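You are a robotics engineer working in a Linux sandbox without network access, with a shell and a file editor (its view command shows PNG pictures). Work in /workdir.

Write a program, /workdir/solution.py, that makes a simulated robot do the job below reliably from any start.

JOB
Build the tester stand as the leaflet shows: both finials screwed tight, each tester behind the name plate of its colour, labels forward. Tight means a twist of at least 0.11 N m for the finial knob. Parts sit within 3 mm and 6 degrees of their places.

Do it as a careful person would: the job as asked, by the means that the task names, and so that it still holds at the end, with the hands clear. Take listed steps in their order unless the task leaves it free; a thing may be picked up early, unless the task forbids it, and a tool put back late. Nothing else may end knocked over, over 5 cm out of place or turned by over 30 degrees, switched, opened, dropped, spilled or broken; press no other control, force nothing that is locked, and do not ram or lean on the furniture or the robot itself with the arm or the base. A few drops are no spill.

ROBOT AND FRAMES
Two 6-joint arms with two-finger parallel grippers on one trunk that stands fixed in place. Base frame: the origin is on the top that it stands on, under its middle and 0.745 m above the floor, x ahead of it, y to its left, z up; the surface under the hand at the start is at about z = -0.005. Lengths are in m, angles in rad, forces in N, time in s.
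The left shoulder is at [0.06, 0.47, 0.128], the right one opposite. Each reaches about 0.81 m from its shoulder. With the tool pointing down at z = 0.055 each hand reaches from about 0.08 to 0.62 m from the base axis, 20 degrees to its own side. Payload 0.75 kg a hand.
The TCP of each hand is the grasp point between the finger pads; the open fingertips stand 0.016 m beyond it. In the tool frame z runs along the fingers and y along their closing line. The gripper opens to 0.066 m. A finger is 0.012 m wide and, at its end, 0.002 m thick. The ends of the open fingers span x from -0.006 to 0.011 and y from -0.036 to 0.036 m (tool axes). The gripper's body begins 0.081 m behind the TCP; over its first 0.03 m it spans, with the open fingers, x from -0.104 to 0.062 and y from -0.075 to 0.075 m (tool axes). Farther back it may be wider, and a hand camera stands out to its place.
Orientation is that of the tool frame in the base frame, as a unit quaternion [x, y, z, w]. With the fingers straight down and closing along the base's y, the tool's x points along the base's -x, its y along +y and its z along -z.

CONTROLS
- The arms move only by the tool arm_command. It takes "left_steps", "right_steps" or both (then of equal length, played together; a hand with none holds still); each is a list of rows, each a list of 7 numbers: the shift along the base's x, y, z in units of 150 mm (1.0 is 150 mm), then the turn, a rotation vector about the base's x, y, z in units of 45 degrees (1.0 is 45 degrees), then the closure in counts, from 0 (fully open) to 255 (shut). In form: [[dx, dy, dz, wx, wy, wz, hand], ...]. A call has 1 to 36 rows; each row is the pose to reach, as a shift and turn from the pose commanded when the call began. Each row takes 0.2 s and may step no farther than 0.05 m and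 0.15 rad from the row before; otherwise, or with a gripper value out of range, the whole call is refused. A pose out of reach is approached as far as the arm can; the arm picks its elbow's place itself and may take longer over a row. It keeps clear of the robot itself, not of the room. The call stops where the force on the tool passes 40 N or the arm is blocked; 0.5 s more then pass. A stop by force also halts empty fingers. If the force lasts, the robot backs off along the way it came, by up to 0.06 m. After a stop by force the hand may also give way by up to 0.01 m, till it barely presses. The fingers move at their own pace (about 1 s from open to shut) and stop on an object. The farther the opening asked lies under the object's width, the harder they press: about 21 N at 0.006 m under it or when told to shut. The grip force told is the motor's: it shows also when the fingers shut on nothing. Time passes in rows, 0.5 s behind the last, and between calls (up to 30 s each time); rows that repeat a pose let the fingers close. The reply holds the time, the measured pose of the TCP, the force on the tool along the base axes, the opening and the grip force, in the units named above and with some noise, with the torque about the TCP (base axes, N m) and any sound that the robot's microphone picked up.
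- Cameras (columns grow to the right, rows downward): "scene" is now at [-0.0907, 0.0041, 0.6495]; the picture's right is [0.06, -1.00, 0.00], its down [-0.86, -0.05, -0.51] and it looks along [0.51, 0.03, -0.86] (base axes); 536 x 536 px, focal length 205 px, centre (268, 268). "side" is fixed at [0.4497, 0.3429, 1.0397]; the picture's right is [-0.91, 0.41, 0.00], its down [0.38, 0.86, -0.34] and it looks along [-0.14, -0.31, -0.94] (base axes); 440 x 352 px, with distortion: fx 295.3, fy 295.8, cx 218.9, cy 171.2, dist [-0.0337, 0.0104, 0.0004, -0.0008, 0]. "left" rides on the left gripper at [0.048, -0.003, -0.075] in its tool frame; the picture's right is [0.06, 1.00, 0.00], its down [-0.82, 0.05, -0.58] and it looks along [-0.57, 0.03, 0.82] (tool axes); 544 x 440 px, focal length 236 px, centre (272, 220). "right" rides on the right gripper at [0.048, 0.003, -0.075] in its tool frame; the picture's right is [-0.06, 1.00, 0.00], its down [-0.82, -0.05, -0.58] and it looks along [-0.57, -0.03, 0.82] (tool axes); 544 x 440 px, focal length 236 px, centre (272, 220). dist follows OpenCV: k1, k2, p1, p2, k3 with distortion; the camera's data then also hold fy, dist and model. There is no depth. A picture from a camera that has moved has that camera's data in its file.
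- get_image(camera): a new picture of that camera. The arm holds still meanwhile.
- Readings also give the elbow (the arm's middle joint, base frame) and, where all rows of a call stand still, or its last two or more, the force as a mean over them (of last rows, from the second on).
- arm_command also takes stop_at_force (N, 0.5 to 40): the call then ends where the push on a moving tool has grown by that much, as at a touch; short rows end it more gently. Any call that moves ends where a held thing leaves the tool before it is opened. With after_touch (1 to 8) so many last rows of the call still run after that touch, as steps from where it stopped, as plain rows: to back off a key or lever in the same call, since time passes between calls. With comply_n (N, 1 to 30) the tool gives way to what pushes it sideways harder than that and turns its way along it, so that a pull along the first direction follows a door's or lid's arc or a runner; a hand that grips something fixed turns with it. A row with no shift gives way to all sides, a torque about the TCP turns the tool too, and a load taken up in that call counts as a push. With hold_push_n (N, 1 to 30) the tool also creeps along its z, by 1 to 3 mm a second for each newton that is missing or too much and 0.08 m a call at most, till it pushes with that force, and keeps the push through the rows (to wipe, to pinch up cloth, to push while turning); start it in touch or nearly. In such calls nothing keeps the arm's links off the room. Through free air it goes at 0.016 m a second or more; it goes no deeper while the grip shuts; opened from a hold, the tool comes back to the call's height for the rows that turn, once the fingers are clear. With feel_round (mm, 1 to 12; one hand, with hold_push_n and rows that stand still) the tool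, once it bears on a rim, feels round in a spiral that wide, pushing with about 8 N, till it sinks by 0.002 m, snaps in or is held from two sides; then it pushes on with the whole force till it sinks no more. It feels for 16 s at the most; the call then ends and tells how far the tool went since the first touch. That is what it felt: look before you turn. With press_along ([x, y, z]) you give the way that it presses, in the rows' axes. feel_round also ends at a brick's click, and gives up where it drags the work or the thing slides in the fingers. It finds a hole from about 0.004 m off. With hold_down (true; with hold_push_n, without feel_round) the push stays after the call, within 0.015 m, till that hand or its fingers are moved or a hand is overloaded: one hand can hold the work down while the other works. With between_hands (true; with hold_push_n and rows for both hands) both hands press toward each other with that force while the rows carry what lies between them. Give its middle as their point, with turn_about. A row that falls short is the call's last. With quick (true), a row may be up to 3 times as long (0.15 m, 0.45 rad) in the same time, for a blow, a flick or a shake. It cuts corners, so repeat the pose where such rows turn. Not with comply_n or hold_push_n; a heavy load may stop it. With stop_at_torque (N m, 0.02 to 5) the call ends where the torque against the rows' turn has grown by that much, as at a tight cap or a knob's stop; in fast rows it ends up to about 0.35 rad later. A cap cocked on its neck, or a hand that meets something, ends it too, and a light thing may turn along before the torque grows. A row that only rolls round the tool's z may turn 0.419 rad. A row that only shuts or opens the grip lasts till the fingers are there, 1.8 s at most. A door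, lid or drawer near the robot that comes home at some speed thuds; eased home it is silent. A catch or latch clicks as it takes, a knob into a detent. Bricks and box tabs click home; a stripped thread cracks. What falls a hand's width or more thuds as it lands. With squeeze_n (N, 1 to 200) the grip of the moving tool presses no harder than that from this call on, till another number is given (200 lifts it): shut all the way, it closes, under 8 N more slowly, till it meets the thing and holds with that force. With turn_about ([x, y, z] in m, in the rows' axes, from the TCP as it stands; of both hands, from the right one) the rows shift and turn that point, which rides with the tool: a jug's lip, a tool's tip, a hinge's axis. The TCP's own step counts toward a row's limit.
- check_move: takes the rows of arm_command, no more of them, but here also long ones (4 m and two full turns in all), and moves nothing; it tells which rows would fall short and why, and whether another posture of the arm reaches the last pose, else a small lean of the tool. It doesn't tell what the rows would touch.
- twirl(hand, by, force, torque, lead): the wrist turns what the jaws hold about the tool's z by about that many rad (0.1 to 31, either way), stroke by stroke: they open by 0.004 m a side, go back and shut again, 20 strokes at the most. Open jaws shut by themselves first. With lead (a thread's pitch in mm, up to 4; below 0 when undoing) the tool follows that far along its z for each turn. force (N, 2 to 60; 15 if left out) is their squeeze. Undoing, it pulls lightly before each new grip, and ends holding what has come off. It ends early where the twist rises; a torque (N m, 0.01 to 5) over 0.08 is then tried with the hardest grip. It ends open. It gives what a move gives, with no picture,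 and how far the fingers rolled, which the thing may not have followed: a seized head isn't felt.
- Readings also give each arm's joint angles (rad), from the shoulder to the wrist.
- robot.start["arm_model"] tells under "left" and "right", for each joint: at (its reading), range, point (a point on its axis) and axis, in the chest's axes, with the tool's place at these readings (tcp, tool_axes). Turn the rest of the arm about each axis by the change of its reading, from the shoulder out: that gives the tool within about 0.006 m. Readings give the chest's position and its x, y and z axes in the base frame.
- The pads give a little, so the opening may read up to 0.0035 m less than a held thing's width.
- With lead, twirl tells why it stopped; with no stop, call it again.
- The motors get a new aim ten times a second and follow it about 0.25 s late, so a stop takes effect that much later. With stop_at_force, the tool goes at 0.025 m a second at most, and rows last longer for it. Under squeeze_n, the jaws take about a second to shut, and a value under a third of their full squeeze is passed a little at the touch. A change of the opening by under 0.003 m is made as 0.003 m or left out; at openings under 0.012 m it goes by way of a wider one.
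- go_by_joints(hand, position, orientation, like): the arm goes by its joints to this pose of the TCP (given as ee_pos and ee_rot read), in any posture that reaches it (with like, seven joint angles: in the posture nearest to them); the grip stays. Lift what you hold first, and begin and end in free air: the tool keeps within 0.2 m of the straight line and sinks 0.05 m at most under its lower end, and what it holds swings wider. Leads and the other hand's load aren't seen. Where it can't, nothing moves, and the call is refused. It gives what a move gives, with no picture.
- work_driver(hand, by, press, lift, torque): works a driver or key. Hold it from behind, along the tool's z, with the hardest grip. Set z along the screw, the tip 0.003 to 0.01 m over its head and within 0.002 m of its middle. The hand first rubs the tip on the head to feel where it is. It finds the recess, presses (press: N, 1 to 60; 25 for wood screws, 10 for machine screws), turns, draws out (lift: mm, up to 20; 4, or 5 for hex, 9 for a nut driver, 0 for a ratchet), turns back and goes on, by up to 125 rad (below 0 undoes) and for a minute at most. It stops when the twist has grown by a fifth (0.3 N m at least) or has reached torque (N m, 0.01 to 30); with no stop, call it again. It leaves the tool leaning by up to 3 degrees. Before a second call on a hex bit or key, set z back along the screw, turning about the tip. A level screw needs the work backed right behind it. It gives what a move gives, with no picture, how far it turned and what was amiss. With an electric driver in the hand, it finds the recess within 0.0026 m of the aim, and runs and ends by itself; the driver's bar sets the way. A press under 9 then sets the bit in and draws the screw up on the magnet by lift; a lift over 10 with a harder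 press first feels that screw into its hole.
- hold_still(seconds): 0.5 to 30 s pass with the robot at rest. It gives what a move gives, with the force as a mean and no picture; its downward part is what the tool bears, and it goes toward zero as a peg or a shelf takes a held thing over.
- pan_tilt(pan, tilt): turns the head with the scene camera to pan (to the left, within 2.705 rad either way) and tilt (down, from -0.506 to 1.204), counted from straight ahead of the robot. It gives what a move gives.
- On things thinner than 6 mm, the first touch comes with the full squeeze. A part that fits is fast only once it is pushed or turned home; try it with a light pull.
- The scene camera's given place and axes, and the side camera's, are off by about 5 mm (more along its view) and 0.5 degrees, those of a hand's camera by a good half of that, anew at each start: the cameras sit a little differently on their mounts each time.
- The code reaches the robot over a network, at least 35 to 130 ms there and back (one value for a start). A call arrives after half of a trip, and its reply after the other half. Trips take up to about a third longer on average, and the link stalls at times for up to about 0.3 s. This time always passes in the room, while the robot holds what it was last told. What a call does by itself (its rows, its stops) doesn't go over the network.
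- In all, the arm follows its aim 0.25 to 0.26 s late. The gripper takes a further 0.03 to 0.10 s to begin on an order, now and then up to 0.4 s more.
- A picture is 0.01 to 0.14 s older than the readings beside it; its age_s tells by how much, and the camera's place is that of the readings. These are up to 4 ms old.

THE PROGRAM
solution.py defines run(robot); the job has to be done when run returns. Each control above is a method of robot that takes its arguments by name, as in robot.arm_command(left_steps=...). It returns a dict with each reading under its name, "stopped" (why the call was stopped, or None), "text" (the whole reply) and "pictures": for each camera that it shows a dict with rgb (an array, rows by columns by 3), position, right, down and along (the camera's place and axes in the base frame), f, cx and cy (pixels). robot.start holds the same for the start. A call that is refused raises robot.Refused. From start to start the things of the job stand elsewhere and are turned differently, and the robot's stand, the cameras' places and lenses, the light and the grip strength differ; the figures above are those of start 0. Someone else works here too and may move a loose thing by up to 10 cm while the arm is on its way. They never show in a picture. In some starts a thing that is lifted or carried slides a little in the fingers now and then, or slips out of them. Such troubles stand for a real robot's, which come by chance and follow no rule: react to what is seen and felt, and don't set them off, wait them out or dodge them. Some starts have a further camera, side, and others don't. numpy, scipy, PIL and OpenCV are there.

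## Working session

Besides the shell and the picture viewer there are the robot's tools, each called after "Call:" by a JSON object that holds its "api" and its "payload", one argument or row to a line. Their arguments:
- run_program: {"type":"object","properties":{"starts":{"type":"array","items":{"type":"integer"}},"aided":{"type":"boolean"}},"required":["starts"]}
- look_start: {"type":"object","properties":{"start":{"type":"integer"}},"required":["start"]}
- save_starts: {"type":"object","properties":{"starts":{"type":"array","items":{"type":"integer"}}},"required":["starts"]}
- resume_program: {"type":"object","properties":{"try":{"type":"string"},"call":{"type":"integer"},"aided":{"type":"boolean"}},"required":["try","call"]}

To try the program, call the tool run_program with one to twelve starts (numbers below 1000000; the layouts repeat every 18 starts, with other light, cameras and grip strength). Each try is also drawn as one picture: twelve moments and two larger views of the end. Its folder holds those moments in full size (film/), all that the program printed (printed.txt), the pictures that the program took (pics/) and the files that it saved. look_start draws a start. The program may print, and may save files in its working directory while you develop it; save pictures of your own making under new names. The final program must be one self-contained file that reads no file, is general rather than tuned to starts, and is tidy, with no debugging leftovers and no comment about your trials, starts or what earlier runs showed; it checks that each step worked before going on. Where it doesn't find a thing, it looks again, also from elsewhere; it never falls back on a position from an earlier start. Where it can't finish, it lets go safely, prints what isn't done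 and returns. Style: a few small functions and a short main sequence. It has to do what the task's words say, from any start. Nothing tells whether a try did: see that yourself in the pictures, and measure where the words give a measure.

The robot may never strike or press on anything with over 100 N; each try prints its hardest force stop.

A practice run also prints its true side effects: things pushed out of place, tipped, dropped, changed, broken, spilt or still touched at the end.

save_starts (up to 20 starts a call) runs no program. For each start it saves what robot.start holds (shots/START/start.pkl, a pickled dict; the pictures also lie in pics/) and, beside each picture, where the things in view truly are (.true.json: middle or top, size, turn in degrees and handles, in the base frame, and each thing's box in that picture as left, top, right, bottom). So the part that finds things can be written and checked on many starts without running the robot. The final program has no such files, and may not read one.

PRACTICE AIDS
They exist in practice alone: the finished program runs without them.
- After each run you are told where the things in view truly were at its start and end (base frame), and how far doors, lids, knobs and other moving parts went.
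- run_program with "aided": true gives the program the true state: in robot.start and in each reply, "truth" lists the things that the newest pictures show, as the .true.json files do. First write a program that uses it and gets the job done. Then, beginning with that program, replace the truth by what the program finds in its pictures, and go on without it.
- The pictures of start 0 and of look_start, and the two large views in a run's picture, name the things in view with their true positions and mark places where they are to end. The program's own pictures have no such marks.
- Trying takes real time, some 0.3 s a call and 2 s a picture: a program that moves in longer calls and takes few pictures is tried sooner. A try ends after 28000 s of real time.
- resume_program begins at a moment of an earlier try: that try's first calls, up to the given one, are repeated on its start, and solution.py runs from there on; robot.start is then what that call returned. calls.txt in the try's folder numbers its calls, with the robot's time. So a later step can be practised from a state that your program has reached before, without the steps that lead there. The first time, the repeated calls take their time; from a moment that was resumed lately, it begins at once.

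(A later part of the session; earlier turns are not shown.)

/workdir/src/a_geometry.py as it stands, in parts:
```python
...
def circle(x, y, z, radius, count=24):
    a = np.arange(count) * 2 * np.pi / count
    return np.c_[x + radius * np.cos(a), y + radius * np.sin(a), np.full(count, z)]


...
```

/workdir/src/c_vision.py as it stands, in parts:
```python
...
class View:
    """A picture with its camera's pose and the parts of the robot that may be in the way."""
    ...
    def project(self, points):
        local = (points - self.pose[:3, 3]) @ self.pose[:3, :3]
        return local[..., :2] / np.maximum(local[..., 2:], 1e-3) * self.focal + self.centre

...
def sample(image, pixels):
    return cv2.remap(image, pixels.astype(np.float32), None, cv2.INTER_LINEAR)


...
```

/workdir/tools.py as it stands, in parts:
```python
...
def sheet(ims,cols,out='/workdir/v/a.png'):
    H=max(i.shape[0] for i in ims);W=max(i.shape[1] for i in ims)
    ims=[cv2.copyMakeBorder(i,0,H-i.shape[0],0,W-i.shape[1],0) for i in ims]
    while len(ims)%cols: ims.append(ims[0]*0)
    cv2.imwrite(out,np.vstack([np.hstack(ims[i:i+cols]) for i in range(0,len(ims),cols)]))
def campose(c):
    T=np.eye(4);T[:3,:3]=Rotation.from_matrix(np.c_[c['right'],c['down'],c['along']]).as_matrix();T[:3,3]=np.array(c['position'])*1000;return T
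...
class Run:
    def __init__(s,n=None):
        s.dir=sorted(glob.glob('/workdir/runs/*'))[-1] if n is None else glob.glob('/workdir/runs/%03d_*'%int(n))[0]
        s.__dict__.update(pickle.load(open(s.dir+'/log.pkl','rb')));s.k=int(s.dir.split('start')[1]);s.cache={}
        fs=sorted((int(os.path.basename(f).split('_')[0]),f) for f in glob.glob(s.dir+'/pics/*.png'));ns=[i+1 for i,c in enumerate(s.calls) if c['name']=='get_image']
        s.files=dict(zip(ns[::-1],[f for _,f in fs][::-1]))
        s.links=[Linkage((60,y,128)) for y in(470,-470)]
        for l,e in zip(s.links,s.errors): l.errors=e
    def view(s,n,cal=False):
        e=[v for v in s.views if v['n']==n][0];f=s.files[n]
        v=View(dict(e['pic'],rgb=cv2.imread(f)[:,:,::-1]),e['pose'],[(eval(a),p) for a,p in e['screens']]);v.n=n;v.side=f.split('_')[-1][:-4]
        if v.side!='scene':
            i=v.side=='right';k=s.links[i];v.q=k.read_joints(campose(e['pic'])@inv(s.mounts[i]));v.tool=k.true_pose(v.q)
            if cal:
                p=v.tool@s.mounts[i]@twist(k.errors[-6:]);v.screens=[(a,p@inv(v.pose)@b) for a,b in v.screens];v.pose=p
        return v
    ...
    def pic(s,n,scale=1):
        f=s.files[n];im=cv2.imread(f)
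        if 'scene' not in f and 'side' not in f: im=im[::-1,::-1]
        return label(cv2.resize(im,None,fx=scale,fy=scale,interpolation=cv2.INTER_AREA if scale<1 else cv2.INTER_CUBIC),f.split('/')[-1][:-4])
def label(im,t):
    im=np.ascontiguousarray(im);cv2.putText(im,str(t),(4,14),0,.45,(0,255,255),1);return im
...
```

Call:
{"api": "run_program", "payload": {
  "starts": [0,2,3,7,8,10,13,14,15],
  "aided": true
}}

```text
start 0: the program crashed; ended at 115 s after 40 calls; force stops 0; side effects: none; picture: runs/008_start0/film.png
truly, at the start (base frame, m): display plinth middle [0.223, 0.002, 0.011], turned 82.0 degrees; riser middle [0.312, 0.385, 0.027], turned -102.0 degrees; display post middle [0.394, -0.207, 0.097], turned -93.0 degrees; display post middle [0.387, -0.357, 0.097], turned -93.0 degrees; header card middle [0.397, 0.286, 0.035], turned -90.0 degrees; name plate middle [0.25, 0.214, 0.013], turned -90.0 degrees; tester middle [0.249, -0.316, 0.053], turned -58.0 degrees; name plate middle [0.185, 0.246, 0.013], turned -90.0 degrees; tester middle [0.319, -0.204, 0.053], turned -68.0 degrees; name plate middle [0.25, 0.358, 0.013], turned -90.0 degrees; tester middle [0.313, -0.354, 0.053], turned -83.0 degrees; name plate middle [0.185, 0.326, 0.013], turned -90.0 degrees; tester middle [0.326, -0.262, 0.053], turned -8.0 degrees; name plate middle [0.25, 0.286, 0.013], turned -90.0 degrees; tester middle [0.253, -0.236, 0.053], turned -108.0 degrees; blotter cup middle [0.477, -0.317, 0.009], turned 87.0 degrees
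truly, at the end (base frame, m): display plinth middle [0.223, 0.002, 0.011], turned 82.0 degrees; riser middle [0.312, 0.385, 0.027], turned -102.0 degrees; display post middle [0.394, -0.207, 0.097], turned -93.0 degrees; display post middle [0.387, -0.357, 0.097], turned -93.0 degrees; header card middle [0.397, 0.286, 0.035], turned -90.0 degrees; name plate middle [0.25, 0.214, 0.013], turned -90.0 degrees; tester middle [0.249, -0.316, 0.053], turned -58.0 degrees; name plate middle [0.185, 0.246, 0.013], turned -90.0 degrees; tester middle [0.319, -0.204, 0.053], turned -68.0 degrees; name plate middle [0.25, 0.358, 0.013], turned -90.0 degrees; tester middle [0.313, -0.354, 0.053], turned -83.0 degrees; name plate middle [0.185, 0.326, 0.013], turned -90.0 degrees; tester middle [0.326, -0.262, 0.053], turned -8.0 degrees; name plate middle [0.25, 0.286, 0.013], turned -90.0 degrees; tester middle [0.253, -0.236, 0.053], turned -108.0 degrees; blotter cup middle [0.477, -0.317, 0.009], turned 87.0 degrees
Traceback (most recent call last):
  File "solution.py", line 710, in run
    try: _run(_Robot(robot))
         ~~~~^^^^^^^^^^^^^^^
  File "solution.py", line 660, in run
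    survey(cell)
    ~~~~~~^^^^^^
  File "solution.py", line 647, in survey
    views.append(arm.look_at(apply(cell.plinth.pose, PLINTH.middle), *stand))
                 ~~~~~~~~~~~^^^^^^^^^^^^^^^^^^^^^^^^^^^^^^^^^^^^^^^^^^^^^^^^
  File "solution.py", line 550, in look_at
    self.travel(q)
    ~~~~~~~~~~~^^^
  File "solution.py", line 527, in travel
    self.follow(path[1:-1] + [goal + (path[-2] - goal) * share for share in (0.4, 0.1, 0)], step=48)
    ~~~~~~~~~~~^^^^^^^^^^^^^^^^^^^^^^^^^^^^^^^^^^^^^^^^^^^^^^^^^^^^^^^^^^^^^^^^^^^^^^^^^^^^^^^^^^^^^
  File "solution.py", line 481, in follow
    raise Trouble(f"the {self.side} arm was stopped ({reply['stopped']})")
<run_path>.Trouble: the right arm was stopped (stopped in row 16 (right hand): the arm was blocked; the commanded pose is now the measured one)

start 2: the program crashed; ended at 108 s after 40 calls; force stops 0; side effects: none; picture: runs/008_start2/film.png
truly, at the start (base frame, m): display plinth middle [0.342, -0.011, 0.015], turned -99.0 degrees; riser middle [0.392, 0.286, 0.031], turned -89.0 degrees; display post middle [0.413, -0.22, 0.101], turned -96.0 degrees; display post middle [0.397, -0.369, 0.101], turned -96.0 degrees; header card middle [0.464, 0.287, 0.039], turned -89.0 degrees; name plate middle [0.318, 0.212, 0.017], turned -89.0 degrees; tester middle [0.272, -0.332, 0.057], turned -80.0 degrees; name plate middle [0.252, 0.243, 0.017], turned -89.0 degrees; tester middle [0.338, -0.212, 0.057], turned -71.0 degrees; name plate middle [0.315, 0.356, 0.017], turned -89.0 degrees; tester middle [0.323, -0.361, 0.057], turned -86.0 degrees; name plate middle [0.251, 0.323, 0.017], turned -89.0 degrees; tester middle [0.33, -0.286, 0.057], turned -126.0 degrees; name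 plate middle [0.317, 0.284, 0.017], turned -89.0 degrees; tester middle [0.27, -0.24, 0.057], turned -111.0 degrees; blotter cup middle [0.15, -0.335, 0.046], turned 163.0 degrees
truly, at the end (base frame, m): display plinth middle [0.342, -0.011, 0.015], turned -99.0 degrees; riser middle [0.392, 0.286, 0.031], turned -89.0 degrees; display post middle [0.413, -0.22, 0.101], turned -96.0 degrees; header card middle [0.464, 0.287, 0.039], turned -89.0 degrees; name plate middle [0.318, 0.212, 0.017], turned -89.0 degrees; tester middle [0.272, -0.332, 0.057], turned -80.0 degrees; name plate middle [0.252, 0.243, 0.017], turned -89.0 degrees; tester middle [0.338, -0.212, 0.057], turned -71.0 degrees; name plate middle [0.315, 0.356, 0.017], turned -89.0 degrees; tester middle [0.323, -0.361, 0.057], turned -86.0 degrees; name plate middle [0.251, 0.323, 0.017], turned -89.0 degrees; tester middle [0.33, -0.286, 0.057], turned -126.0 degrees; name plate middle [0.317, 0.284, 0.017], turned -89.0 degrees; tester middle [0.27, -0.24, 0.057], turned -111.0 degrees; blotter cup middle [0.15, -0.335, 0.046], turned 163.0 degrees; finial knob middle [0.213, -0.266, 0.023], turned -172.0 degrees
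Traceback (most recent call last):
  File "solution.py", line 710, in run
    try: _run(_Robot(robot))
         ~~~~^^^^^^^^^^^^^^^
  File "solution.py", line 660, in run
    survey(cell)
    ~~~~~~^^^^^^
  File "solution.py", line 647, in survey
    views.append(arm.look_at(apply(cell.plinth.pose, PLINTH.middle), *stand))
                 ~~~~~~~~~~~^^^^^^^^^^^^^^^^^^^^^^^^^^^^^^^^^^^^^^^^^^^^^^^^
  File "solution.py", line 550, in look_at
    self.travel(q)
    ~~~~~~~~~~~^^^
  File "solution.py", line 527, in travel
    self.follow(path[1:-1] + [goal + (path[-2] - goal) * share for share in (0.4, 0.1, 0)], step=48)
    ~~~~~~~~~~~^^^^^^^^^^^^^^^^^^^^^^^^^^^^^^^^^^^^^^^^^^^^^^^^^^^^^^^^^^^^^^^^^^^^^^^^^^^^^^^^^^^^^
  File "solution.py", line 481, in follow
    raise Trouble(f"the {self.side} arm was stopped ({reply['stopped']})")
<run_path>.Trouble: the right arm was stopped (stopped in row 22 (right hand): the arm was blocked (upper arm on something outside); the commanded pose is now the measured one)

start 3: the program crashed; ended at 117 s after 42 calls; force stops 0; side effects: none; picture: runs/008_start3/film.png
truly, at the start (base frame, m): display plinth middle [0.325, 0.065, 0.007], turned -151.0 degrees; riser middle [0.37, 0.366, 0.023], turned -84.0 degrees; display post middle [0.447, -0.135, 0.094], turned -84.0 degrees; display post middle [0.464, -0.284, 0.094], turned -84.0 degrees; header card middle [0.442, 0.374, 0.031], turned -84.0 degrees; name plate middle [0.303, 0.286, 0.009], turned -84.0 degrees; tester middle [0.325, -0.284, 0.049], turned -83.0 degrees; name plate middle [0.235, 0.311, 0.009], turned -84.0 degrees; tester middle [0.372, -0.143, 0.049], turned -59.0 degrees; name plate middle [0.288, 0.429, 0.009], turned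 -84.0 degrees; tester middle [0.408, -0.32, 0.049], turned 46.0 degrees; name plate middle [0.227, 0.391, 0.009], turned -84.0 degrees; tester middle [0.381, -0.218, 0.049], turned -114.0 degrees; name plate middle [0.296, 0.358, 0.009], turned -84.0 degrees; tester middle [0.312, -0.185, 0.049], turned -99.0 degrees; blotter cup middle [0.334, -0.361, 0.038], turned 88.0 degrees
truly, at the end (base frame, m): display plinth middle [0.325, 0.065, 0.007], turned -151.0 degrees; riser middle [0.37, 0.366, 0.023], turned -84.0 degrees; display post middle [0.447, -0.135, 0.094], turned -84.0 degrees; display post middle [0.464, -0.284, 0.094], turned -84.0 degrees; header card middle [0.442, 0.374, 0.031], turned -84.0 degrees; name plate middle [0.303, 0.286, 0.009], turned -84.0 degrees; tester middle [0.325, -0.284, 0.049], turned -83.0 degrees; name plate middle [0.235, 0.311, 0.009], turned -84.0 degrees; tester middle [0.372, -0.143, 0.049], turned -59.0 degrees; name plate middle [0.288, 0.429, 0.009], turned -84.0 degrees; tester middle [0.408, -0.32, 0.049], turned 46.0 degrees; name plate middle [0.227, 0.391, 0.009], turned -84.0 degrees; tester middle [0.381, -0.218, 0.049], turned -114.0 degrees; name plate middle [0.296, 0.358, 0.009], turned -84.0 degrees; tester middle [0.312, -0.185, 0.049], turned -99.0 degrees; blotter cup middle [0.334, -0.361, 0.038], turned 88.0 degrees
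Traceback (most recent call last):
  File "solution.py", line 710, in run
    try: _run(_Robot(robot))
         ~~~~^^^^^^^^^^^^^^^
  File "solution.py", line 660, in run
    survey(cell)
    ~~~~~~^^^^^^
  File "solution.py", line 651, in survey
    views.append(arm.look_at(np.array(target), *stand))
                 ~~~~~~~~~~~^^^^^^^^^^^^^^^^^^^^^^^^^^
  File "solution.py", line 550, in look_at
    self.travel(q)
    ~~~~~~~~~~~^^^
  File "solution.py", line 527, in travel
    self.follow(path[1:-1] + [goal + (path[-2] - goal) * share for share in (0.4, 0.1, 0)], step=48)
    ~~~~~~~~~~~^^^^^^^^^^^^^^^^^^^^^^^^^^^^^^^^^^^^^^^^^^^^^^^^^^^^^^^^^^^^^^^^^^^^^^^^^^^^^^^^^^^^^
  File "solution.py", line 481, in follow
    raise Trouble(f"the {self.side} arm was stopped ({reply['stopped']})")
<run_path>.Trouble: the right arm was stopped (stopped in row 10 (right hand): the arm was blocked (upper arm on something outside); the commanded pose is now the measured one)

start 7: the program ran to its end; ended at 141 s after 56 calls; force stops 0; side effects: none; picture: runs/008_start7/film.png
truly, at the start (base frame, m): display plinth middle [0.373, -0.039, 0.01], turned -81.0 degrees; riser middle [0.369, 0.295, 0.026], turned -73.0 degrees; display post middle [0.49, -0.236, 0.096], turned -84.0 degrees; display post middle [0.504, -0.386, 0.096], turned -84.0 degrees; header card middle [0.44, 0.282, 0.034], turned -77.0 degrees; name plate middle [0.313, 0.179, 0.012], turned -77.0 degrees; tester middle [0.362, -0.364, 0.052], turned -49.0 degrees; name plate middle [0.242, 0.196, 0.012], turned -77.0 degrees; tester middle [0.415, -0.244, 0.052], turned -59.0 degrees; name plate middle [0.281, 0.32, 0.012], turned -77.0 degrees; tester middle [0.431,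 -0.406, 0.052], turned 155.0 degrees; name plate middle [0.224, 0.274, 0.012], turned -77.0 degrees; tester middle [0.411, -0.323, 0.052], turned -79.0 degrees; name plate middle [0.297, 0.25, 0.012], turned -77.0 degrees; tester middle [0.354, -0.285, 0.052], turned -99.0 degrees; blotter cup middle [0.345, -0.507, 0.009], turned 6.0 degrees
truly, at the end (base frame, m): display plinth middle [0.373, -0.039, 0.01], turned -81.0 degrees; riser middle [0.369, 0.295, 0.026], turned -73.0 degrees; display post middle [0.49, -0.236, 0.096], turned -84.0 degrees; display post middle [0.504, -0.386, 0.096], turned -84.0 degrees; header card middle [0.44, 0.282, 0.034], turned -77.0 degrees; name plate middle [0.313, 0.179, 0.012], turned -77.0 degrees; tester middle [0.362, -0.364, 0.052], turned -49.0 degrees; name plate middle [0.242, 0.196, 0.012], turned -77.0 degrees; tester middle [0.415, -0.244, 0.052], turned -59.0 degrees; name plate middle [0.281, 0.32, 0.012], turned -77.0 degrees; tester middle [0.431, -0.406, 0.052], turned 155.0 degrees; name plate middle [0.224, 0.274, 0.012], turned -77.0 degrees; tester middle [0.411, -0.323, 0.052], turned -79.0 degrees; name plate middle [0.297, 0.25, 0.012], turned -77.0 degrees; tester middle [0.354, -0.285, 0.052], turned -99.0 degrees; blotter cup middle [0.345, -0.507, 0.009], turned 6.0 degrees
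[0.2 0.4 0.4 0.5 0.4 0.1 0.1 0.2 0.3 0.3 0.2 0.4 0.2 0.5 0.2 0.3 0.5 0.2 0.1 0.1]

start 8: the program crashed; ended at 125 s after 42 calls; force stops 0; side effects: none; picture: runs/008_start8/film.png
truly, at the start (base frame, m): display plinth middle [0.34, 0.008, 0.007], turned -87.0 degrees; riser middle [0.386, 0.298, 0.023], turned -93.0 degrees; display post middle [0.459, -0.186, 0.094], turned -87.0 degrees; display post middle [0.467, -0.336, 0.094], turned -87.0 degrees; header card middle [0.458, 0.294, 0.031], turned -93.0 degrees; name plate middle [0.308, 0.23, 0.009], turned -93.0 degrees; tester middle [0.325, -0.308, 0.049], turned -52.0 degrees; name plate middle [0.244, 0.266, 0.009], turned -93.0 degrees; tester middle [0.384, -0.19, 0.049], turned -62.0 degrees; name plate middle [0.316, 0.374, 0.009], turned -93.0 degrees; tester middle [0.383, -0.353, 0.049], turned -37.0 degrees; name plate middle [0.249, 0.346, 0.009], turned -93.0 degrees; tester middle [0.388, -0.265, 0.049], turned -117.0 degrees; name plate middle [0.312, 0.302, 0.009], turned -93.0 degrees; tester middle [0.321, -0.228, 0.049], turned -102.0 degrees; blotter cup middle [0.571, -0.23, 0.006], turned -88.0 degrees
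truly, at the end (base frame, m): display plinth middle [0.34, 0.008, 0.007], turned -87.0 degrees; riser middle [0.386, 0.298, 0.023], turned -93.0 degrees; display post middle [0.459, -0.186, 0.094], turned -87.0 degrees; display post middle [0.467, -0.336, 0.094], turned -87.0 degrees; header card middle [0.458, 0.294, 0.031], turned -93.0 degrees; name plate middle [0.308, 0.23, 0.009], turned -93.0 degrees; tester middle [0.325, -0.308, 0.049], turned -52.0 degrees; name plate middle [0.244, 0.266, 0.009], turned -93.0 degrees; tester middle [0.384, -0.19, 0.049], turned -62.0 degrees; name plate middle [0.316, 0.374, 0.009], turned -93.0 degrees; tester middle [0.383, -0.353, 0.049], turned -37.0 degrees; name plate middle [0.249, 0.346, 0.009], turned -93.0 degrees; tester middle [0.388, -0.265, 0.049], turned -117.0 degrees; name plate middle [0.312, 0.302, 0.009], turned -93.0 degrees; tester middle [0.321, -0.228, 0.049], turned -102.0 degrees; blotter cup middle [0.571, -0.23, 0.006], turned -88.0 degrees
Traceback (most recent call last):
  File "solution.py", line 710, in run
    try: _run(_Robot(robot))
         ~~~~^^^^^^^^^^^^^^^
  File "solution.py", line 660, in run
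    survey(cell)
    ~~~~~~^^^^^^
  File "solution.py", line 647, in survey
    views.append(arm.look_at(apply(cell.plinth.pose, PLINTH.middle), *stand))
                 ~~~~~~~~~~~^^^^^^^^^^^^^^^^^^^^^^^^^^^^^^^^^^^^^^^^^^^^^^^^
  File "solution.py", line 550, in look_at
    self.travel(q)
    ~~~~~~~~~~~^^^
  File "solution.py", line 527, in travel
    self.follow(path[1:-1] + [goal + (path[-2] - goal) * share for share in (0.4, 0.1, 0)], step=48)
    ~~~~~~~~~~~^^^^^^^^^^^^^^^^^^^^^^^^^^^^^^^^^^^^^^^^^^^^^^^^^^^^^^^^^^^^^^^^^^^^^^^^^^^^^^^^^^^^^
  File "solution.py", line 481, in follow
    raise Trouble(f"the {self.side} arm was stopped ({reply['stopped']})")
<run_path>.Trouble: the right arm was stopped (stopped in row 14 (right hand): the arm was blocked (upper arm on something outside); the commanded pose is now the measured one)

start 10: the program ran to its end; ended at 153 s after 58 calls; force stops 0; side effects: none; picture: runs/008_start10/film.png
truly, at the start (base frame, m): display plinth middle [0.292, -0.027, 0.016], turned -166.0 degrees; riser middle [0.348, 0.278, 0.032], turned -78.0 degrees; display post middle [0.443, -0.224, 0.103], turned -86.0 degrees; display post middle [0.455, -0.374, 0.103], turned -86.0 degrees; header card middle [0.418, 0.293, 0.04], turned -78.0 degrees; name plate middle [0.29, 0.192, 0.018], turned -78.0 degrees; tester middle [0.312, -0.35, 0.058], turned -51.0 degrees; name plate middle [0.219, 0.209, 0.018], turned -78.0 degrees; tester middle [0.368, -0.23, 0.058], turned -61.0 degrees; name plate middle [0.259, 0.332, 0.018], turned -78.0 degrees; tester middle [0.38, -0.379, 0.058], turned -76.0 degrees; name plate middle [0.202, 0.287, 0.018], turned -78.0 degrees; tester middle [0.374, -0.305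, 0.058], turned -116.0 degrees; name plate middle [0.274, 0.262, 0.018], turned -78.0 degrees; tester middle [0.306, -0.27, 0.058], turned -101.0 degrees; blotter cup middle [0.449, -0.299, 0.061], turned -86.0 degrees
truly, at the end (base frame, m): display plinth middle [0.292, -0.027, 0.016], turned -166.0 degrees; riser middle [0.348, 0.278, 0.032], turned -78.0 degrees; display post middle [0.443, -0.224, 0.103], turned -86.0 degrees; display post middle [0.455, -0.374, 0.103], turned -86.0 degrees; header card middle [0.418, 0.293, 0.04], turned -78.0 degrees; name plate middle [0.29, 0.192, 0.018], turned -78.0 degrees; tester middle [0.312, -0.35, 0.058], turned -51.0 degrees; name plate middle [0.219, 0.209, 0.018], turned -78.0 degrees; tester middle [0.368, -0.23, 0.058], turned -61.0 degrees; name plate middle [0.259, 0.332, 0.018], turned -78.0 degrees; tester middle [0.38, -0.379, 0.058], turned -76.0 degrees; name plate middle [0.202, 0.287, 0.018], turned -78.0 degrees; tester middle [0.374, -0.305, 0.058], turned -116.0 degrees; name plate middle [0.274, 0.262, 0.018], turned -78.0 degrees; tester middle [0.306, -0.27, 0.058], turned -101.0 degrees; blotter cup middle [0.449, -0.299, 0.061], turned -86.0 degrees
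[0.5 0.4 0.3 0.5 0.5 1.2 0.4 0.2 0.3 0.4 0.1 0.1 0.2 0.2 0.2 0.4 0.4 0.3 0.2 0.3]

start 13: the program ran to its end; ended at 141 s after 55 calls; force stops 0; side effects: none; picture: runs/008_start13/film.png
truly, at the start (base frame, m): display plinth middle [0.277, -0.029, 0.014], turned -90.0 degrees; riser middle [0.326, 0.345, 0.03], turned -73.0 degrees; display post middle [0.415, -0.232, 0.101], turned -91.0 degrees; display post middle [0.412, -0.382, 0.101], turned -91.0 degrees; header card middle [0.39, 0.321, 0.038], turned -73.0 degrees; name plate middle [0.27, 0.21, 0.016], turned -73.0 degrees; tester middle [0.273, -0.344, 0.056], turned -56.0 degrees; name plate middle [0.199, 0.222, 0.016], turned -73.0 degrees; tester middle [0.34, -0.231, 0.056], turned -66.0 degrees; name plate middle [0.229, 0.348, 0.016], turned -73.0 degrees; tester middle [0.337, -0.381, 0.056], turned -81.0 degrees; name plate middle [0.176, 0.299, 0.016], turned -73.0 degrees; tester middle [0.358, -0.313, 0.056], turned 169.0 degrees; name plate middle [0.249, 0.279, 0.016], turned -73.0 degrees; tester middle [0.256, -0.264, 0.056], turned 92.0 degrees; blotter cup middle [0.504, -0.424, 0.013], turned 89.0 degrees
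truly, at the end (base frame, m): display plinth middle [0.277, -0.029, 0.014], turned -90.0 degrees; riser middle [0.326, 0.345, 0.03], turned -73.0 degrees; display post middle [0.415, -0.232, 0.101], turned -91.0 degrees; display post middle [0.412, -0.382, 0.101], turned -91.0 degrees; header card middle [0.39, 0.321, 0.038], turned -73.0 degrees; name plate middle [0.27, 0.21, 0.016], turned -73.0 degrees; tester middle [0.273, -0.344, 0.056], turned -56.0 degrees; name plate middle [0.199, 0.222, 0.016], turned -73.0 degrees; tester middle [0.34, -0.231, 0.056], turned -66.0 degrees; name plate middle [0.229, 0.348, 0.016], turned -73.0 degrees; tester middle [0.337, -0.381, 0.056], turned -81.0 degrees; name plate middle [0.176, 0.299, 0.016], turned -73.0 degrees; tester middle [0.358, -0.313, 0.056], turned 169.0 degrees; name plate middle [0.249, 0.279, 0.016], turned -73.0 degrees; tester middle [0.256, -0.264, 0.056], turned 92.0 degrees; blotter cup middle [0.504, -0.424, 0.013], turned 89.0 degrees
[0.2 0.3 0.4 0.3 0.4 0.3 0.5 0.3 0.3 0.3 0.2 0.9 0.2 0.4 0.4 0.4 0.2 0.4 0.3 0.4]

start 14: the program crashed; ended at 129 s after 52 calls; force stops 0; side effects: none; picture: runs/008_start14/film.png
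truly, at the start (base frame, m): display plinth middle [0.373, -0.003, 0.007], turned 6.0 degrees; riser middle [0.373, 0.297, 0.023], turned 91.0 degrees; display post middle [0.453, -0.192, 0.094], turned -88.0 degrees; display post middle [0.457, -0.342, 0.094], turned -88.0 degrees; header card middle [0.463, 0.27, 0.031], turned -88.0 degrees; name plate middle [0.318, 0.193, 0.009], turned -88.0 degrees; tester middle [0.316, -0.311, 0.049], turned -53.0 degrees; name plate middle [0.252, 0.223, 0.009], turned -88.0 degrees; tester middle [0.378, -0.195, 0.049], turned -63.0 degrees; name plate middle [0.314, 0.337, 0.009], turned -88.0 degrees; tester middle [0.382, -0.344, 0.049], turned -78.0 degrees; name plate middle [0.25, 0.303, 0.009], turned -88.0 degrees; tester middle [0.369, -0.262, 0.049], turned 55.0 degrees; name plate middle [0.316, 0.265, 0.009], turned -88.0 degrees; tester middle [0.314, -0.231, 0.049], turned -103.0 degrees; blotter cup middle [0.546, -0.254, 0.006], turned -84.0 degrees
truly, at the end (base frame, m): display plinth middle [0.373, -0.003, 0.007], turned 6.0 degrees; riser middle [0.373, 0.297, 0.023], turned 91.0 degrees; display post middle [0.453, -0.192, 0.094], turned -88.0 degrees; display post middle [0.457, -0.342, 0.094], turned -88.0 degrees; header card middle [0.463, 0.27, 0.031], turned -88.0 degrees; name plate middle [0.318, 0.193, 0.009], turned -88.0 degrees; tester middle [0.316, -0.311, 0.049], turned -53.0 degrees; name plate middle [0.252, 0.223, 0.009], turned -88.0 degrees; tester middle [0.378, -0.195, 0.049], turned -63.0 degrees; name plate middle [0.314, 0.337, 0.009], turned -88.0 degrees; tester middle [0.382, -0.344, 0.049], turned -78.0 degrees; name plate middle [0.25, 0.303, 0.009], turned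 -88.0 degrees; tester middle [0.369, -0.262, 0.049], turned 55.0 degrees; name plate middle [0.316, 0.265, 0.009], turned -88.0 degrees; tester middle [0.314, -0.231, 0.049], turned -103.0 degrees; blotter cup middle [0.546, -0.254, 0.006], turned -84.0 degrees
Traceback (most recent call last):
  File "solution.py", line 710, in run
    try: _run(_Robot(robot))
         ~~~~^^^^^^^^^^^^^^^
  File "solution.py", line 660, in run
    survey(cell)
    ~~~~~~^^^^^^
  File "solution.py", line 651, in survey
    views.append(arm.look_at(np.array(target), *stand))
                 ~~~~~~~~~~~^^^^^^^^^^^^^^^^^^^^^^^^^^
  File "solution.py", line 550, in look_at
    self.travel(q)
    ~~~~~~~~~~~^^^
  File "solution.py", line 527, in travel
    self.follow(path[1:-1] + [goal + (path[-2] - goal) * share for share in (0.4, 0.1, 0)], step=48)
    ~~~~~~~~~~~^^^^^^^^^^^^^^^^^^^^^^^^^^^^^^^^^^^^^^^^^^^^^^^^^^^^^^^^^^^^^^^^^^^^^^^^^^^^^^^^^^^^^
  File "solution.py", line 481, in follow
    raise Trouble(f"the {self.side} arm was stopped ({reply['stopped']})")
<run_path>.Trouble: the right arm was stopped (stopped in row 10 (right hand): the arm was blocked (upper arm on something outside); the commanded pose is now the measured one)

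start 15: the program crashed; ended at 113 s after 42 calls; force stops 0; side effects: none; picture: runs/008_start15/film.png
truly, at the start (base frame, m): display plinth middle [0.298, 0.049, 0.009], turned 166.0 degrees; riser middle [0.375, 0.316, 0.025], turned -96.0 degrees; display post middle [0.417, -0.175, 0.095], turned -91.0 degrees; display post middle [0.416, -0.325, 0.095], turned -91.0 degrees; header card middle [0.447, 0.309, 0.033], turned -96.0 degrees; name plate middle [0.293, 0.253, 0.011], turned -96.0 degrees; tester middle [0.276, -0.288, 0.051], turned -56.0 degrees; name plate middle [0.232, 0.292, 0.011], turned -96.0 degrees; tester middle [0.342, -0.174, 0.051], turned -66.0 degrees; name plate middle [0.308, 0.396, 0.011], turned -96.0 degrees; tester middle [0.341, -0.324, 0.051], turned -81.0 degrees; name plate middle [0.24, 0.371, 0.011], turned -96.0 degrees; tester middle [0.341, -0.249, 0.051], turned -121.0 degrees; name plate middle [0.301, 0.324, 0.011], turned -96.0 degrees; tester middle [0.277, -0.208, 0.051], turned -106.0 degrees; blotter cup middle [0.446, -0.082, 0.008], turned -47.0 degrees
truly, at the end (base frame, m): display plinth middle [0.298, 0.049, 0.009], turned 166.0 degrees; riser middle [0.375, 0.316, 0.025], turned -96.0 degrees; display post middle [0.417, -0.175, 0.095], turned -91.0 degrees; display post middle [0.416, -0.325, 0.095], turned -91.0 degrees; header card middle [0.447, 0.309, 0.033], turned -96.0 degrees; name plate middle [0.293, 0.253, 0.011], turned -96.0 degrees; tester middle [0.276, -0.288, 0.051], turned -56.0 degrees; name plate middle [0.232, 0.292, 0.011], turned -96.0 degrees; tester middle [0.342, -0.174, 0.051], turned -66.0 degrees; name plate middle [0.308, 0.396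, 0.011], turned -96.0 degrees; tester middle [0.341, -0.324, 0.051], turned -81.0 degrees; name plate middle [0.24, 0.371, 0.011], turned -96.0 degrees; tester middle [0.341, -0.249, 0.051], turned -121.0 degrees; name plate middle [0.301, 0.324, 0.011], turned -96.0 degrees; tester middle [0.277, -0.208, 0.051], turned -106.0 degrees; blotter cup middle [0.446, -0.082, 0.008], turned -47.0 degrees
Traceback (most recent call last):
  File "solution.py", line 710, in run
    try: _run(_Robot(robot))
         ~~~~^^^^^^^^^^^^^^^
  File "solution.py", line 660, in run
    survey(cell)
    ~~~~~~^^^^^^
  File "solution.py", line 651, in survey
    views.append(arm.look_at(np.array(target), *stand))
                 ~~~~~~~~~~~^^^^^^^^^^^^^^^^^^^^^^^^^^
  File "solution.py", line 550, in look_at
    self.travel(q)
    ~~~~~~~~~~~^^^
  File "solution.py", line 527, in travel
    self.follow(path[1:-1] + [goal + (path[-2] - goal) * share for share in (0.4, 0.1, 0)], step=48)
    ~~~~~~~~~~~^^^^^^^^^^^^^^^^^^^^^^^^^^^^^^^^^^^^^^^^^^^^^^^^^^^^^^^^^^^^^^^^^^^^^^^^^^^^^^^^^^^^^
  File "solution.py", line 481, in follow
    raise Trouble(f"the {self.side} arm was stopped ({reply['stopped']})")
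<run_path>.Trouble: the right arm was stopped (stopped in row 6 (right hand): the arm was blocked (upper arm on something outside); the commanded pose is now the measured one)
```

```bash
cd /workdir; ls runs; grep -h -E 'END|TROUBLE|REPLY' runs/0{08,09,1?}*/log.txt
```

```text
002_start1
003_start1
004_start1
005_start1
006_start1
007_start1
008_start0
008_start10
008_start13
008_start14
008_start15
008_start2
008_start3
008_start7
008_start8
[40] REPLY arm_command stopped in row 16 (right hand): the arm was blocked; the commanded pose is now the measured one ['the right upper arm leant on something, up to 16 N', 'stops so far: 1', 'stopped in row 16 (right hand): the arm was blocked; the commanded pose is now the measured one']
[40] TROUBLE the right arm was stopped (stopped in row 16 (right hand): the arm was blocked; the commanded pose is now the measured one) ['run', 'survey', 'look_at', 'travel', 'follow']
[40] END cpu 10 wall 94 sim 115 pics 16
[58] END cpu 13 wall 124 sim 153 pics 24
[55] END cpu 12 wall 122 sim 140 pics 24
[52] REPLY arm_command stopped in row 10 (right hand): the arm was blocked (upper arm on something outside); the commanded pose is now the measured one ['the right upper arm leant on something, up to 35 N', 'hardest press of base, trunk or arm so far: 33 N', 'stops so far: 1', 'stopped in row 10 (right hand): the arm was blocked (upper arm on something outside); the commanded pose is now the measured one']
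[52] TROUBLE the right arm was stopped (stopped in row 10 (right hand): the arm was blocked (upper arm on something outside); the commanded pose is now the measured one) ['run', 'survey', 'look_at', 'travel', 'follow']
[52] END cpu 12 wall 109 sim 129 pics 22
[42] REPLY arm_command stopped in row 6 (right hand): the arm was blocked (upper arm on something outside); the commanded pose is now the measured one ['the right upper arm leant on something, up to 40 N', 'hardest press of base, trunk or arm so far: 40 N', 'stops so far: 1', 'stopped in row 6 (right hand): the arm was blocked (upper arm on something outside); the commanded pose is now the measured one']
[42] TROUBLE the right arm was stopped (stopped in row 6 (right hand): the arm was blocked (upper arm on something outside); the commanded pose is now the measured one) ['run', 'survey', 'look_at', 'travel', 'follow']
[42] END cpu 11 wall 95 sim 113 pics 17
[40] REPLY arm_command stopped in row 22 (right hand): the arm was blocked (upper arm on something outside); the commanded pose is now the measured one ['the right upper arm leant on something, up to 35 N', 'hardest press of base, trunk or arm so far: 34 N', 'stops so far: 1', 'stopped in row 22 (right hand): the arm was blocked (upper arm on something outside); the commanded pose is now the measured one']
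[40] TROUBLE the right arm was stopped (stopped in row 22 (right hand): the arm was blocked (upper arm on something outside); the commanded pose is now the measured one) ['run', 'survey', 'look_at', 'travel', 'follow']
[40] END cpu 10 wall 90 sim 108 pics 16
[42] REPLY arm_command stopped in row 10 (right hand): the arm was blocked (upper arm on something outside); the commanded pose is now the measured one ['the right upper arm leant on something, up to 47 N', 'hardest press of base, trunk or arm so far: 46 N', 'stops so far: 1', 'stopped in row 10 (right hand): the arm was blocked (upper arm on something outside); the commanded pose is now the measured one']
[42] TROUBLE the right arm was stopped (stopped in row 10 (right hand): the arm was blocked (upper arm on something outside); the commanded pose is now the measured one) ['run', 'survey', 'look_at', 'travel', 'follow']
[42] END cpu 12 wall 100 sim 117 pics 17
[56] END cpu 12 wall 116 sim 141 pics 24
[42] REPLY arm_command stopped in row 14 (right hand): the arm was blocked (upper arm on something outside); the commanded pose is now the measured one ['the right upper arm leant on something, up to 32 N', 'hardest press of base, trunk or arm so far: 32 N', 'stops so far: 1', 'stopped in row 14 (right hand): the arm was blocked (upper arm on something outside); the commanded pose is now the measured one']
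[42] TROUBLE the right arm was stopped (stopped in row 14 (right hand): the arm was blocked (upper arm on something outside); the commanded pose is now the measured one) ['run', 'survey', 'look_at', 'travel', 'follow']
[42] END cpu 11 wall 104 sim 125 pics 16grep: runs/009*/log.txt: No such file or directory
grep: runs/01?*/log.txt: No such file or directory
```

```bash
cd /workdir && python3 - <<'E'
s=open('tools.py').read()
s=s.replace("def __init__(s,n=None):","def __init__(s,n=None,k='*'):").replace("'/workdir/runs/%03d_*'%int(n)","'/workdir/runs/%03d_start%s'%(int(n),k)")
open('tools.py','w').write(s)
E
python3 - <<'E'
from tools import *
ims=[]
for k in(0,2,3,8,14,15,7,10,13):
    r=Run(8,k);c=[c for c in r.calls if c['name']=='arm_command']
    print(k,c[-1]['r']['right_joint angles'],c[-1]['r']['right_elbow'],'min elbow y',min(x['r']['right_elbow'][1] for x in c),max(x['r']['left_elbow'][1] for x in c))
    if k in(0,2,14):
        v=r.view(r.views[0]['n']);im=r.pic(v.n)
        for y in(-600,-700,600,700):
            for z in(0,400):
                for x in range(0,800,25): cv2.circle(im,tuple(v.project(np.array([x,y,z])).astype(int).tolist()),1,(0,0,255) if abs(y)==600 else (0,255,0),-1)
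        ims.append(im)
ims+=[cv2.imread(f'runs/008_start{k}/pics/000_side.png') for k in(0,2,14)]
sheet(ims,3)
E
```

```text
0 [0.78, -0.538, 0.0, 2.0, 0.326, 1.365, -0.155] [-0.0129, -0.542, 0.416] min elbow y -0.542 0.5639
2 [0.862, -0.445, 0.0, 2.018, 0.145, 1.098, -0.066] [0.0112, -0.5268, 0.4241] min elbow y -0.5268 0.5279
3 [0.798, -0.461, 0.0, 1.943, -0.059, 1.627, -0.456] [0.004, -0.527, 0.4229] min elbow y -0.527 0.5638
8 [0.963, -0.583, 0.0, 2.077, 0.19, 1.087, 0.297] [-0.0061, -0.565, 0.4112] min elbow y -0.565 0.535
14 [1.368, -0.48, 0.0, 2.026, -0.297, 1.663, 1.693] [0.0429, -0.5539, 0.422] min elbow y -0.5539 0.5159
15 [0.689, -0.443, 0.0, 1.937, 0.195, 1.588, -0.574] [0.0018, -0.5181, 0.4252] min elbow y -0.5181 0.541
7 [1.086, 0.419, 0.0, 1.052, -0.483, 1.342, 0.923] [0.1421, -0.3139, 0.3782] min elbow y -0.571 0.555
10 [1.073, 0.368, 0.0, 1.164, -0.431, 1.175, 1.267] [0.138, -0.3261, 0.3868] min elbow y -0.5859 0.5311
13 [1.108, 0.387, 0.0, 1.051, -0.48, 1.319, 0.869] [0.1351, -0.3189, 0.383] min elbow y -0.5681 0.5249
```

View /workdir/v/a.png

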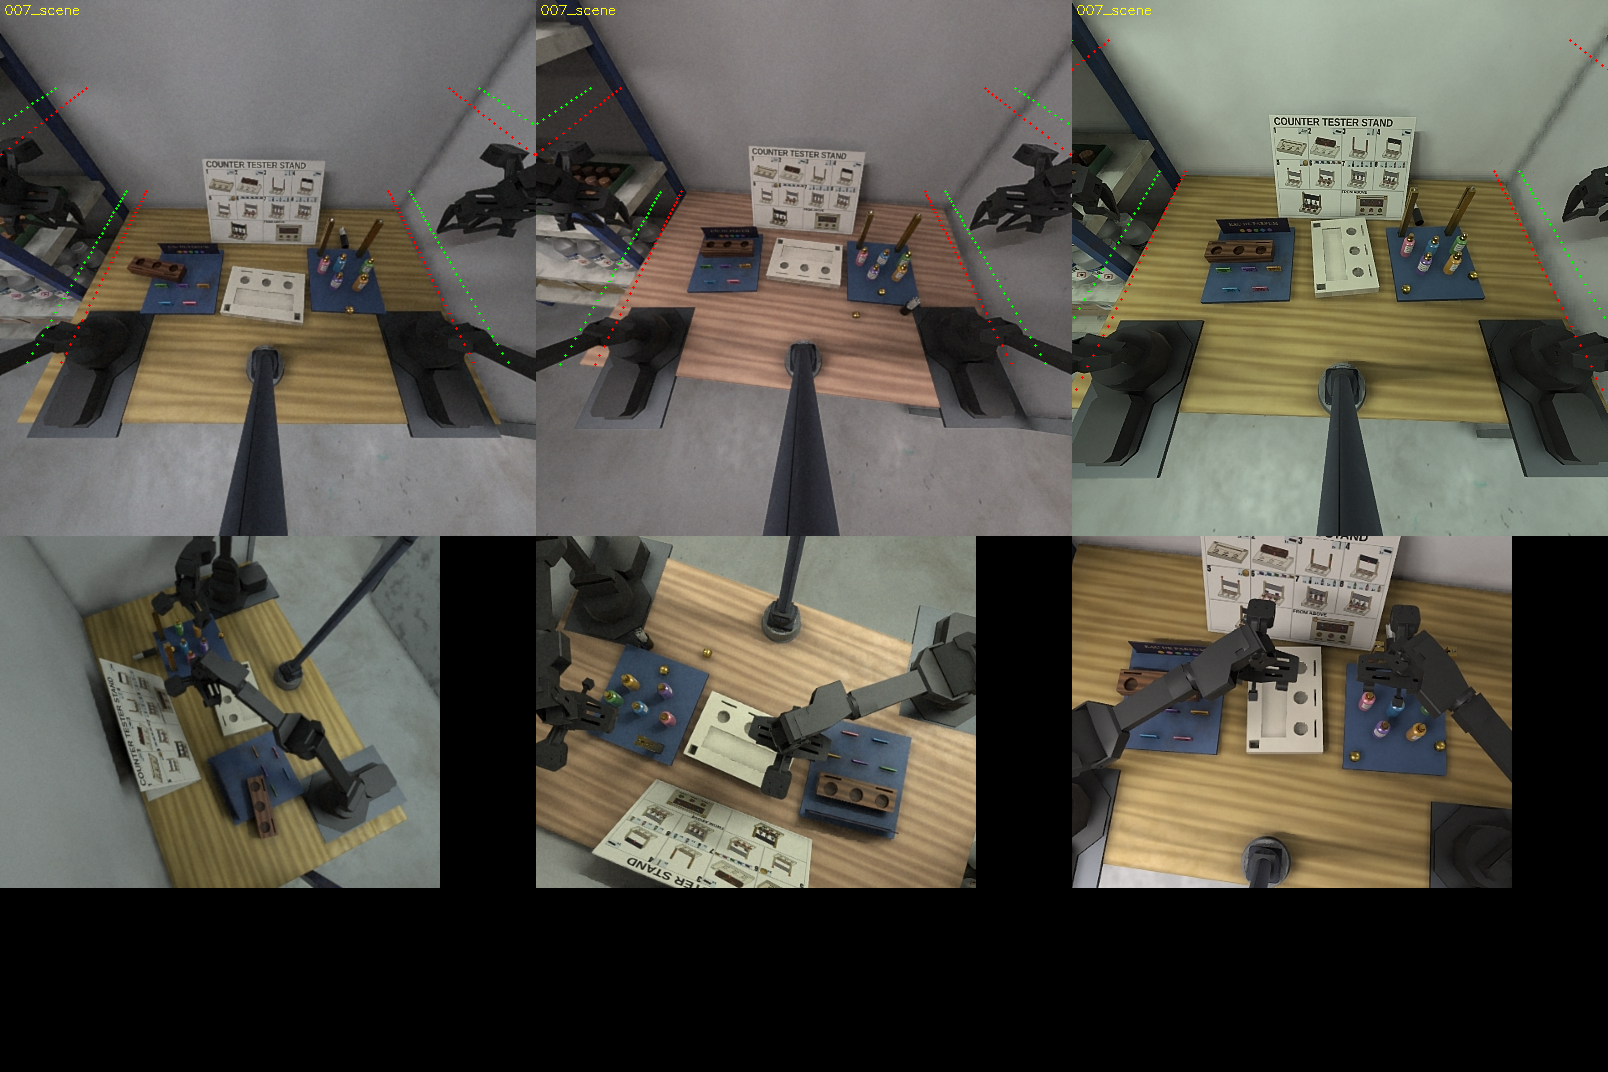

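```bash
cd /workdir && python3 - <<'E'
from tools import *
ims=[]
for i in range(18):
    s=pickle.load(open(f'shots/{i}/start.pkl','rb'));p=s['pictures']['scene'];v=View(p,campose(p))
    y,x=np.meshgrid(np.arange(850,-850,-5.),np.arange(950,-300,-5.))
    im=sample(v.rgb,v.project(np.dstack([x,y,0*x-5])))[:,:,::-1].astype('u1').copy()
    im[::4,[50,290]]=(0,0,255);im[[50,190],::4]=(0,0,255);ims.append(label(im,i))
sheet(ims,5)
E
```

```text
(no output)
```

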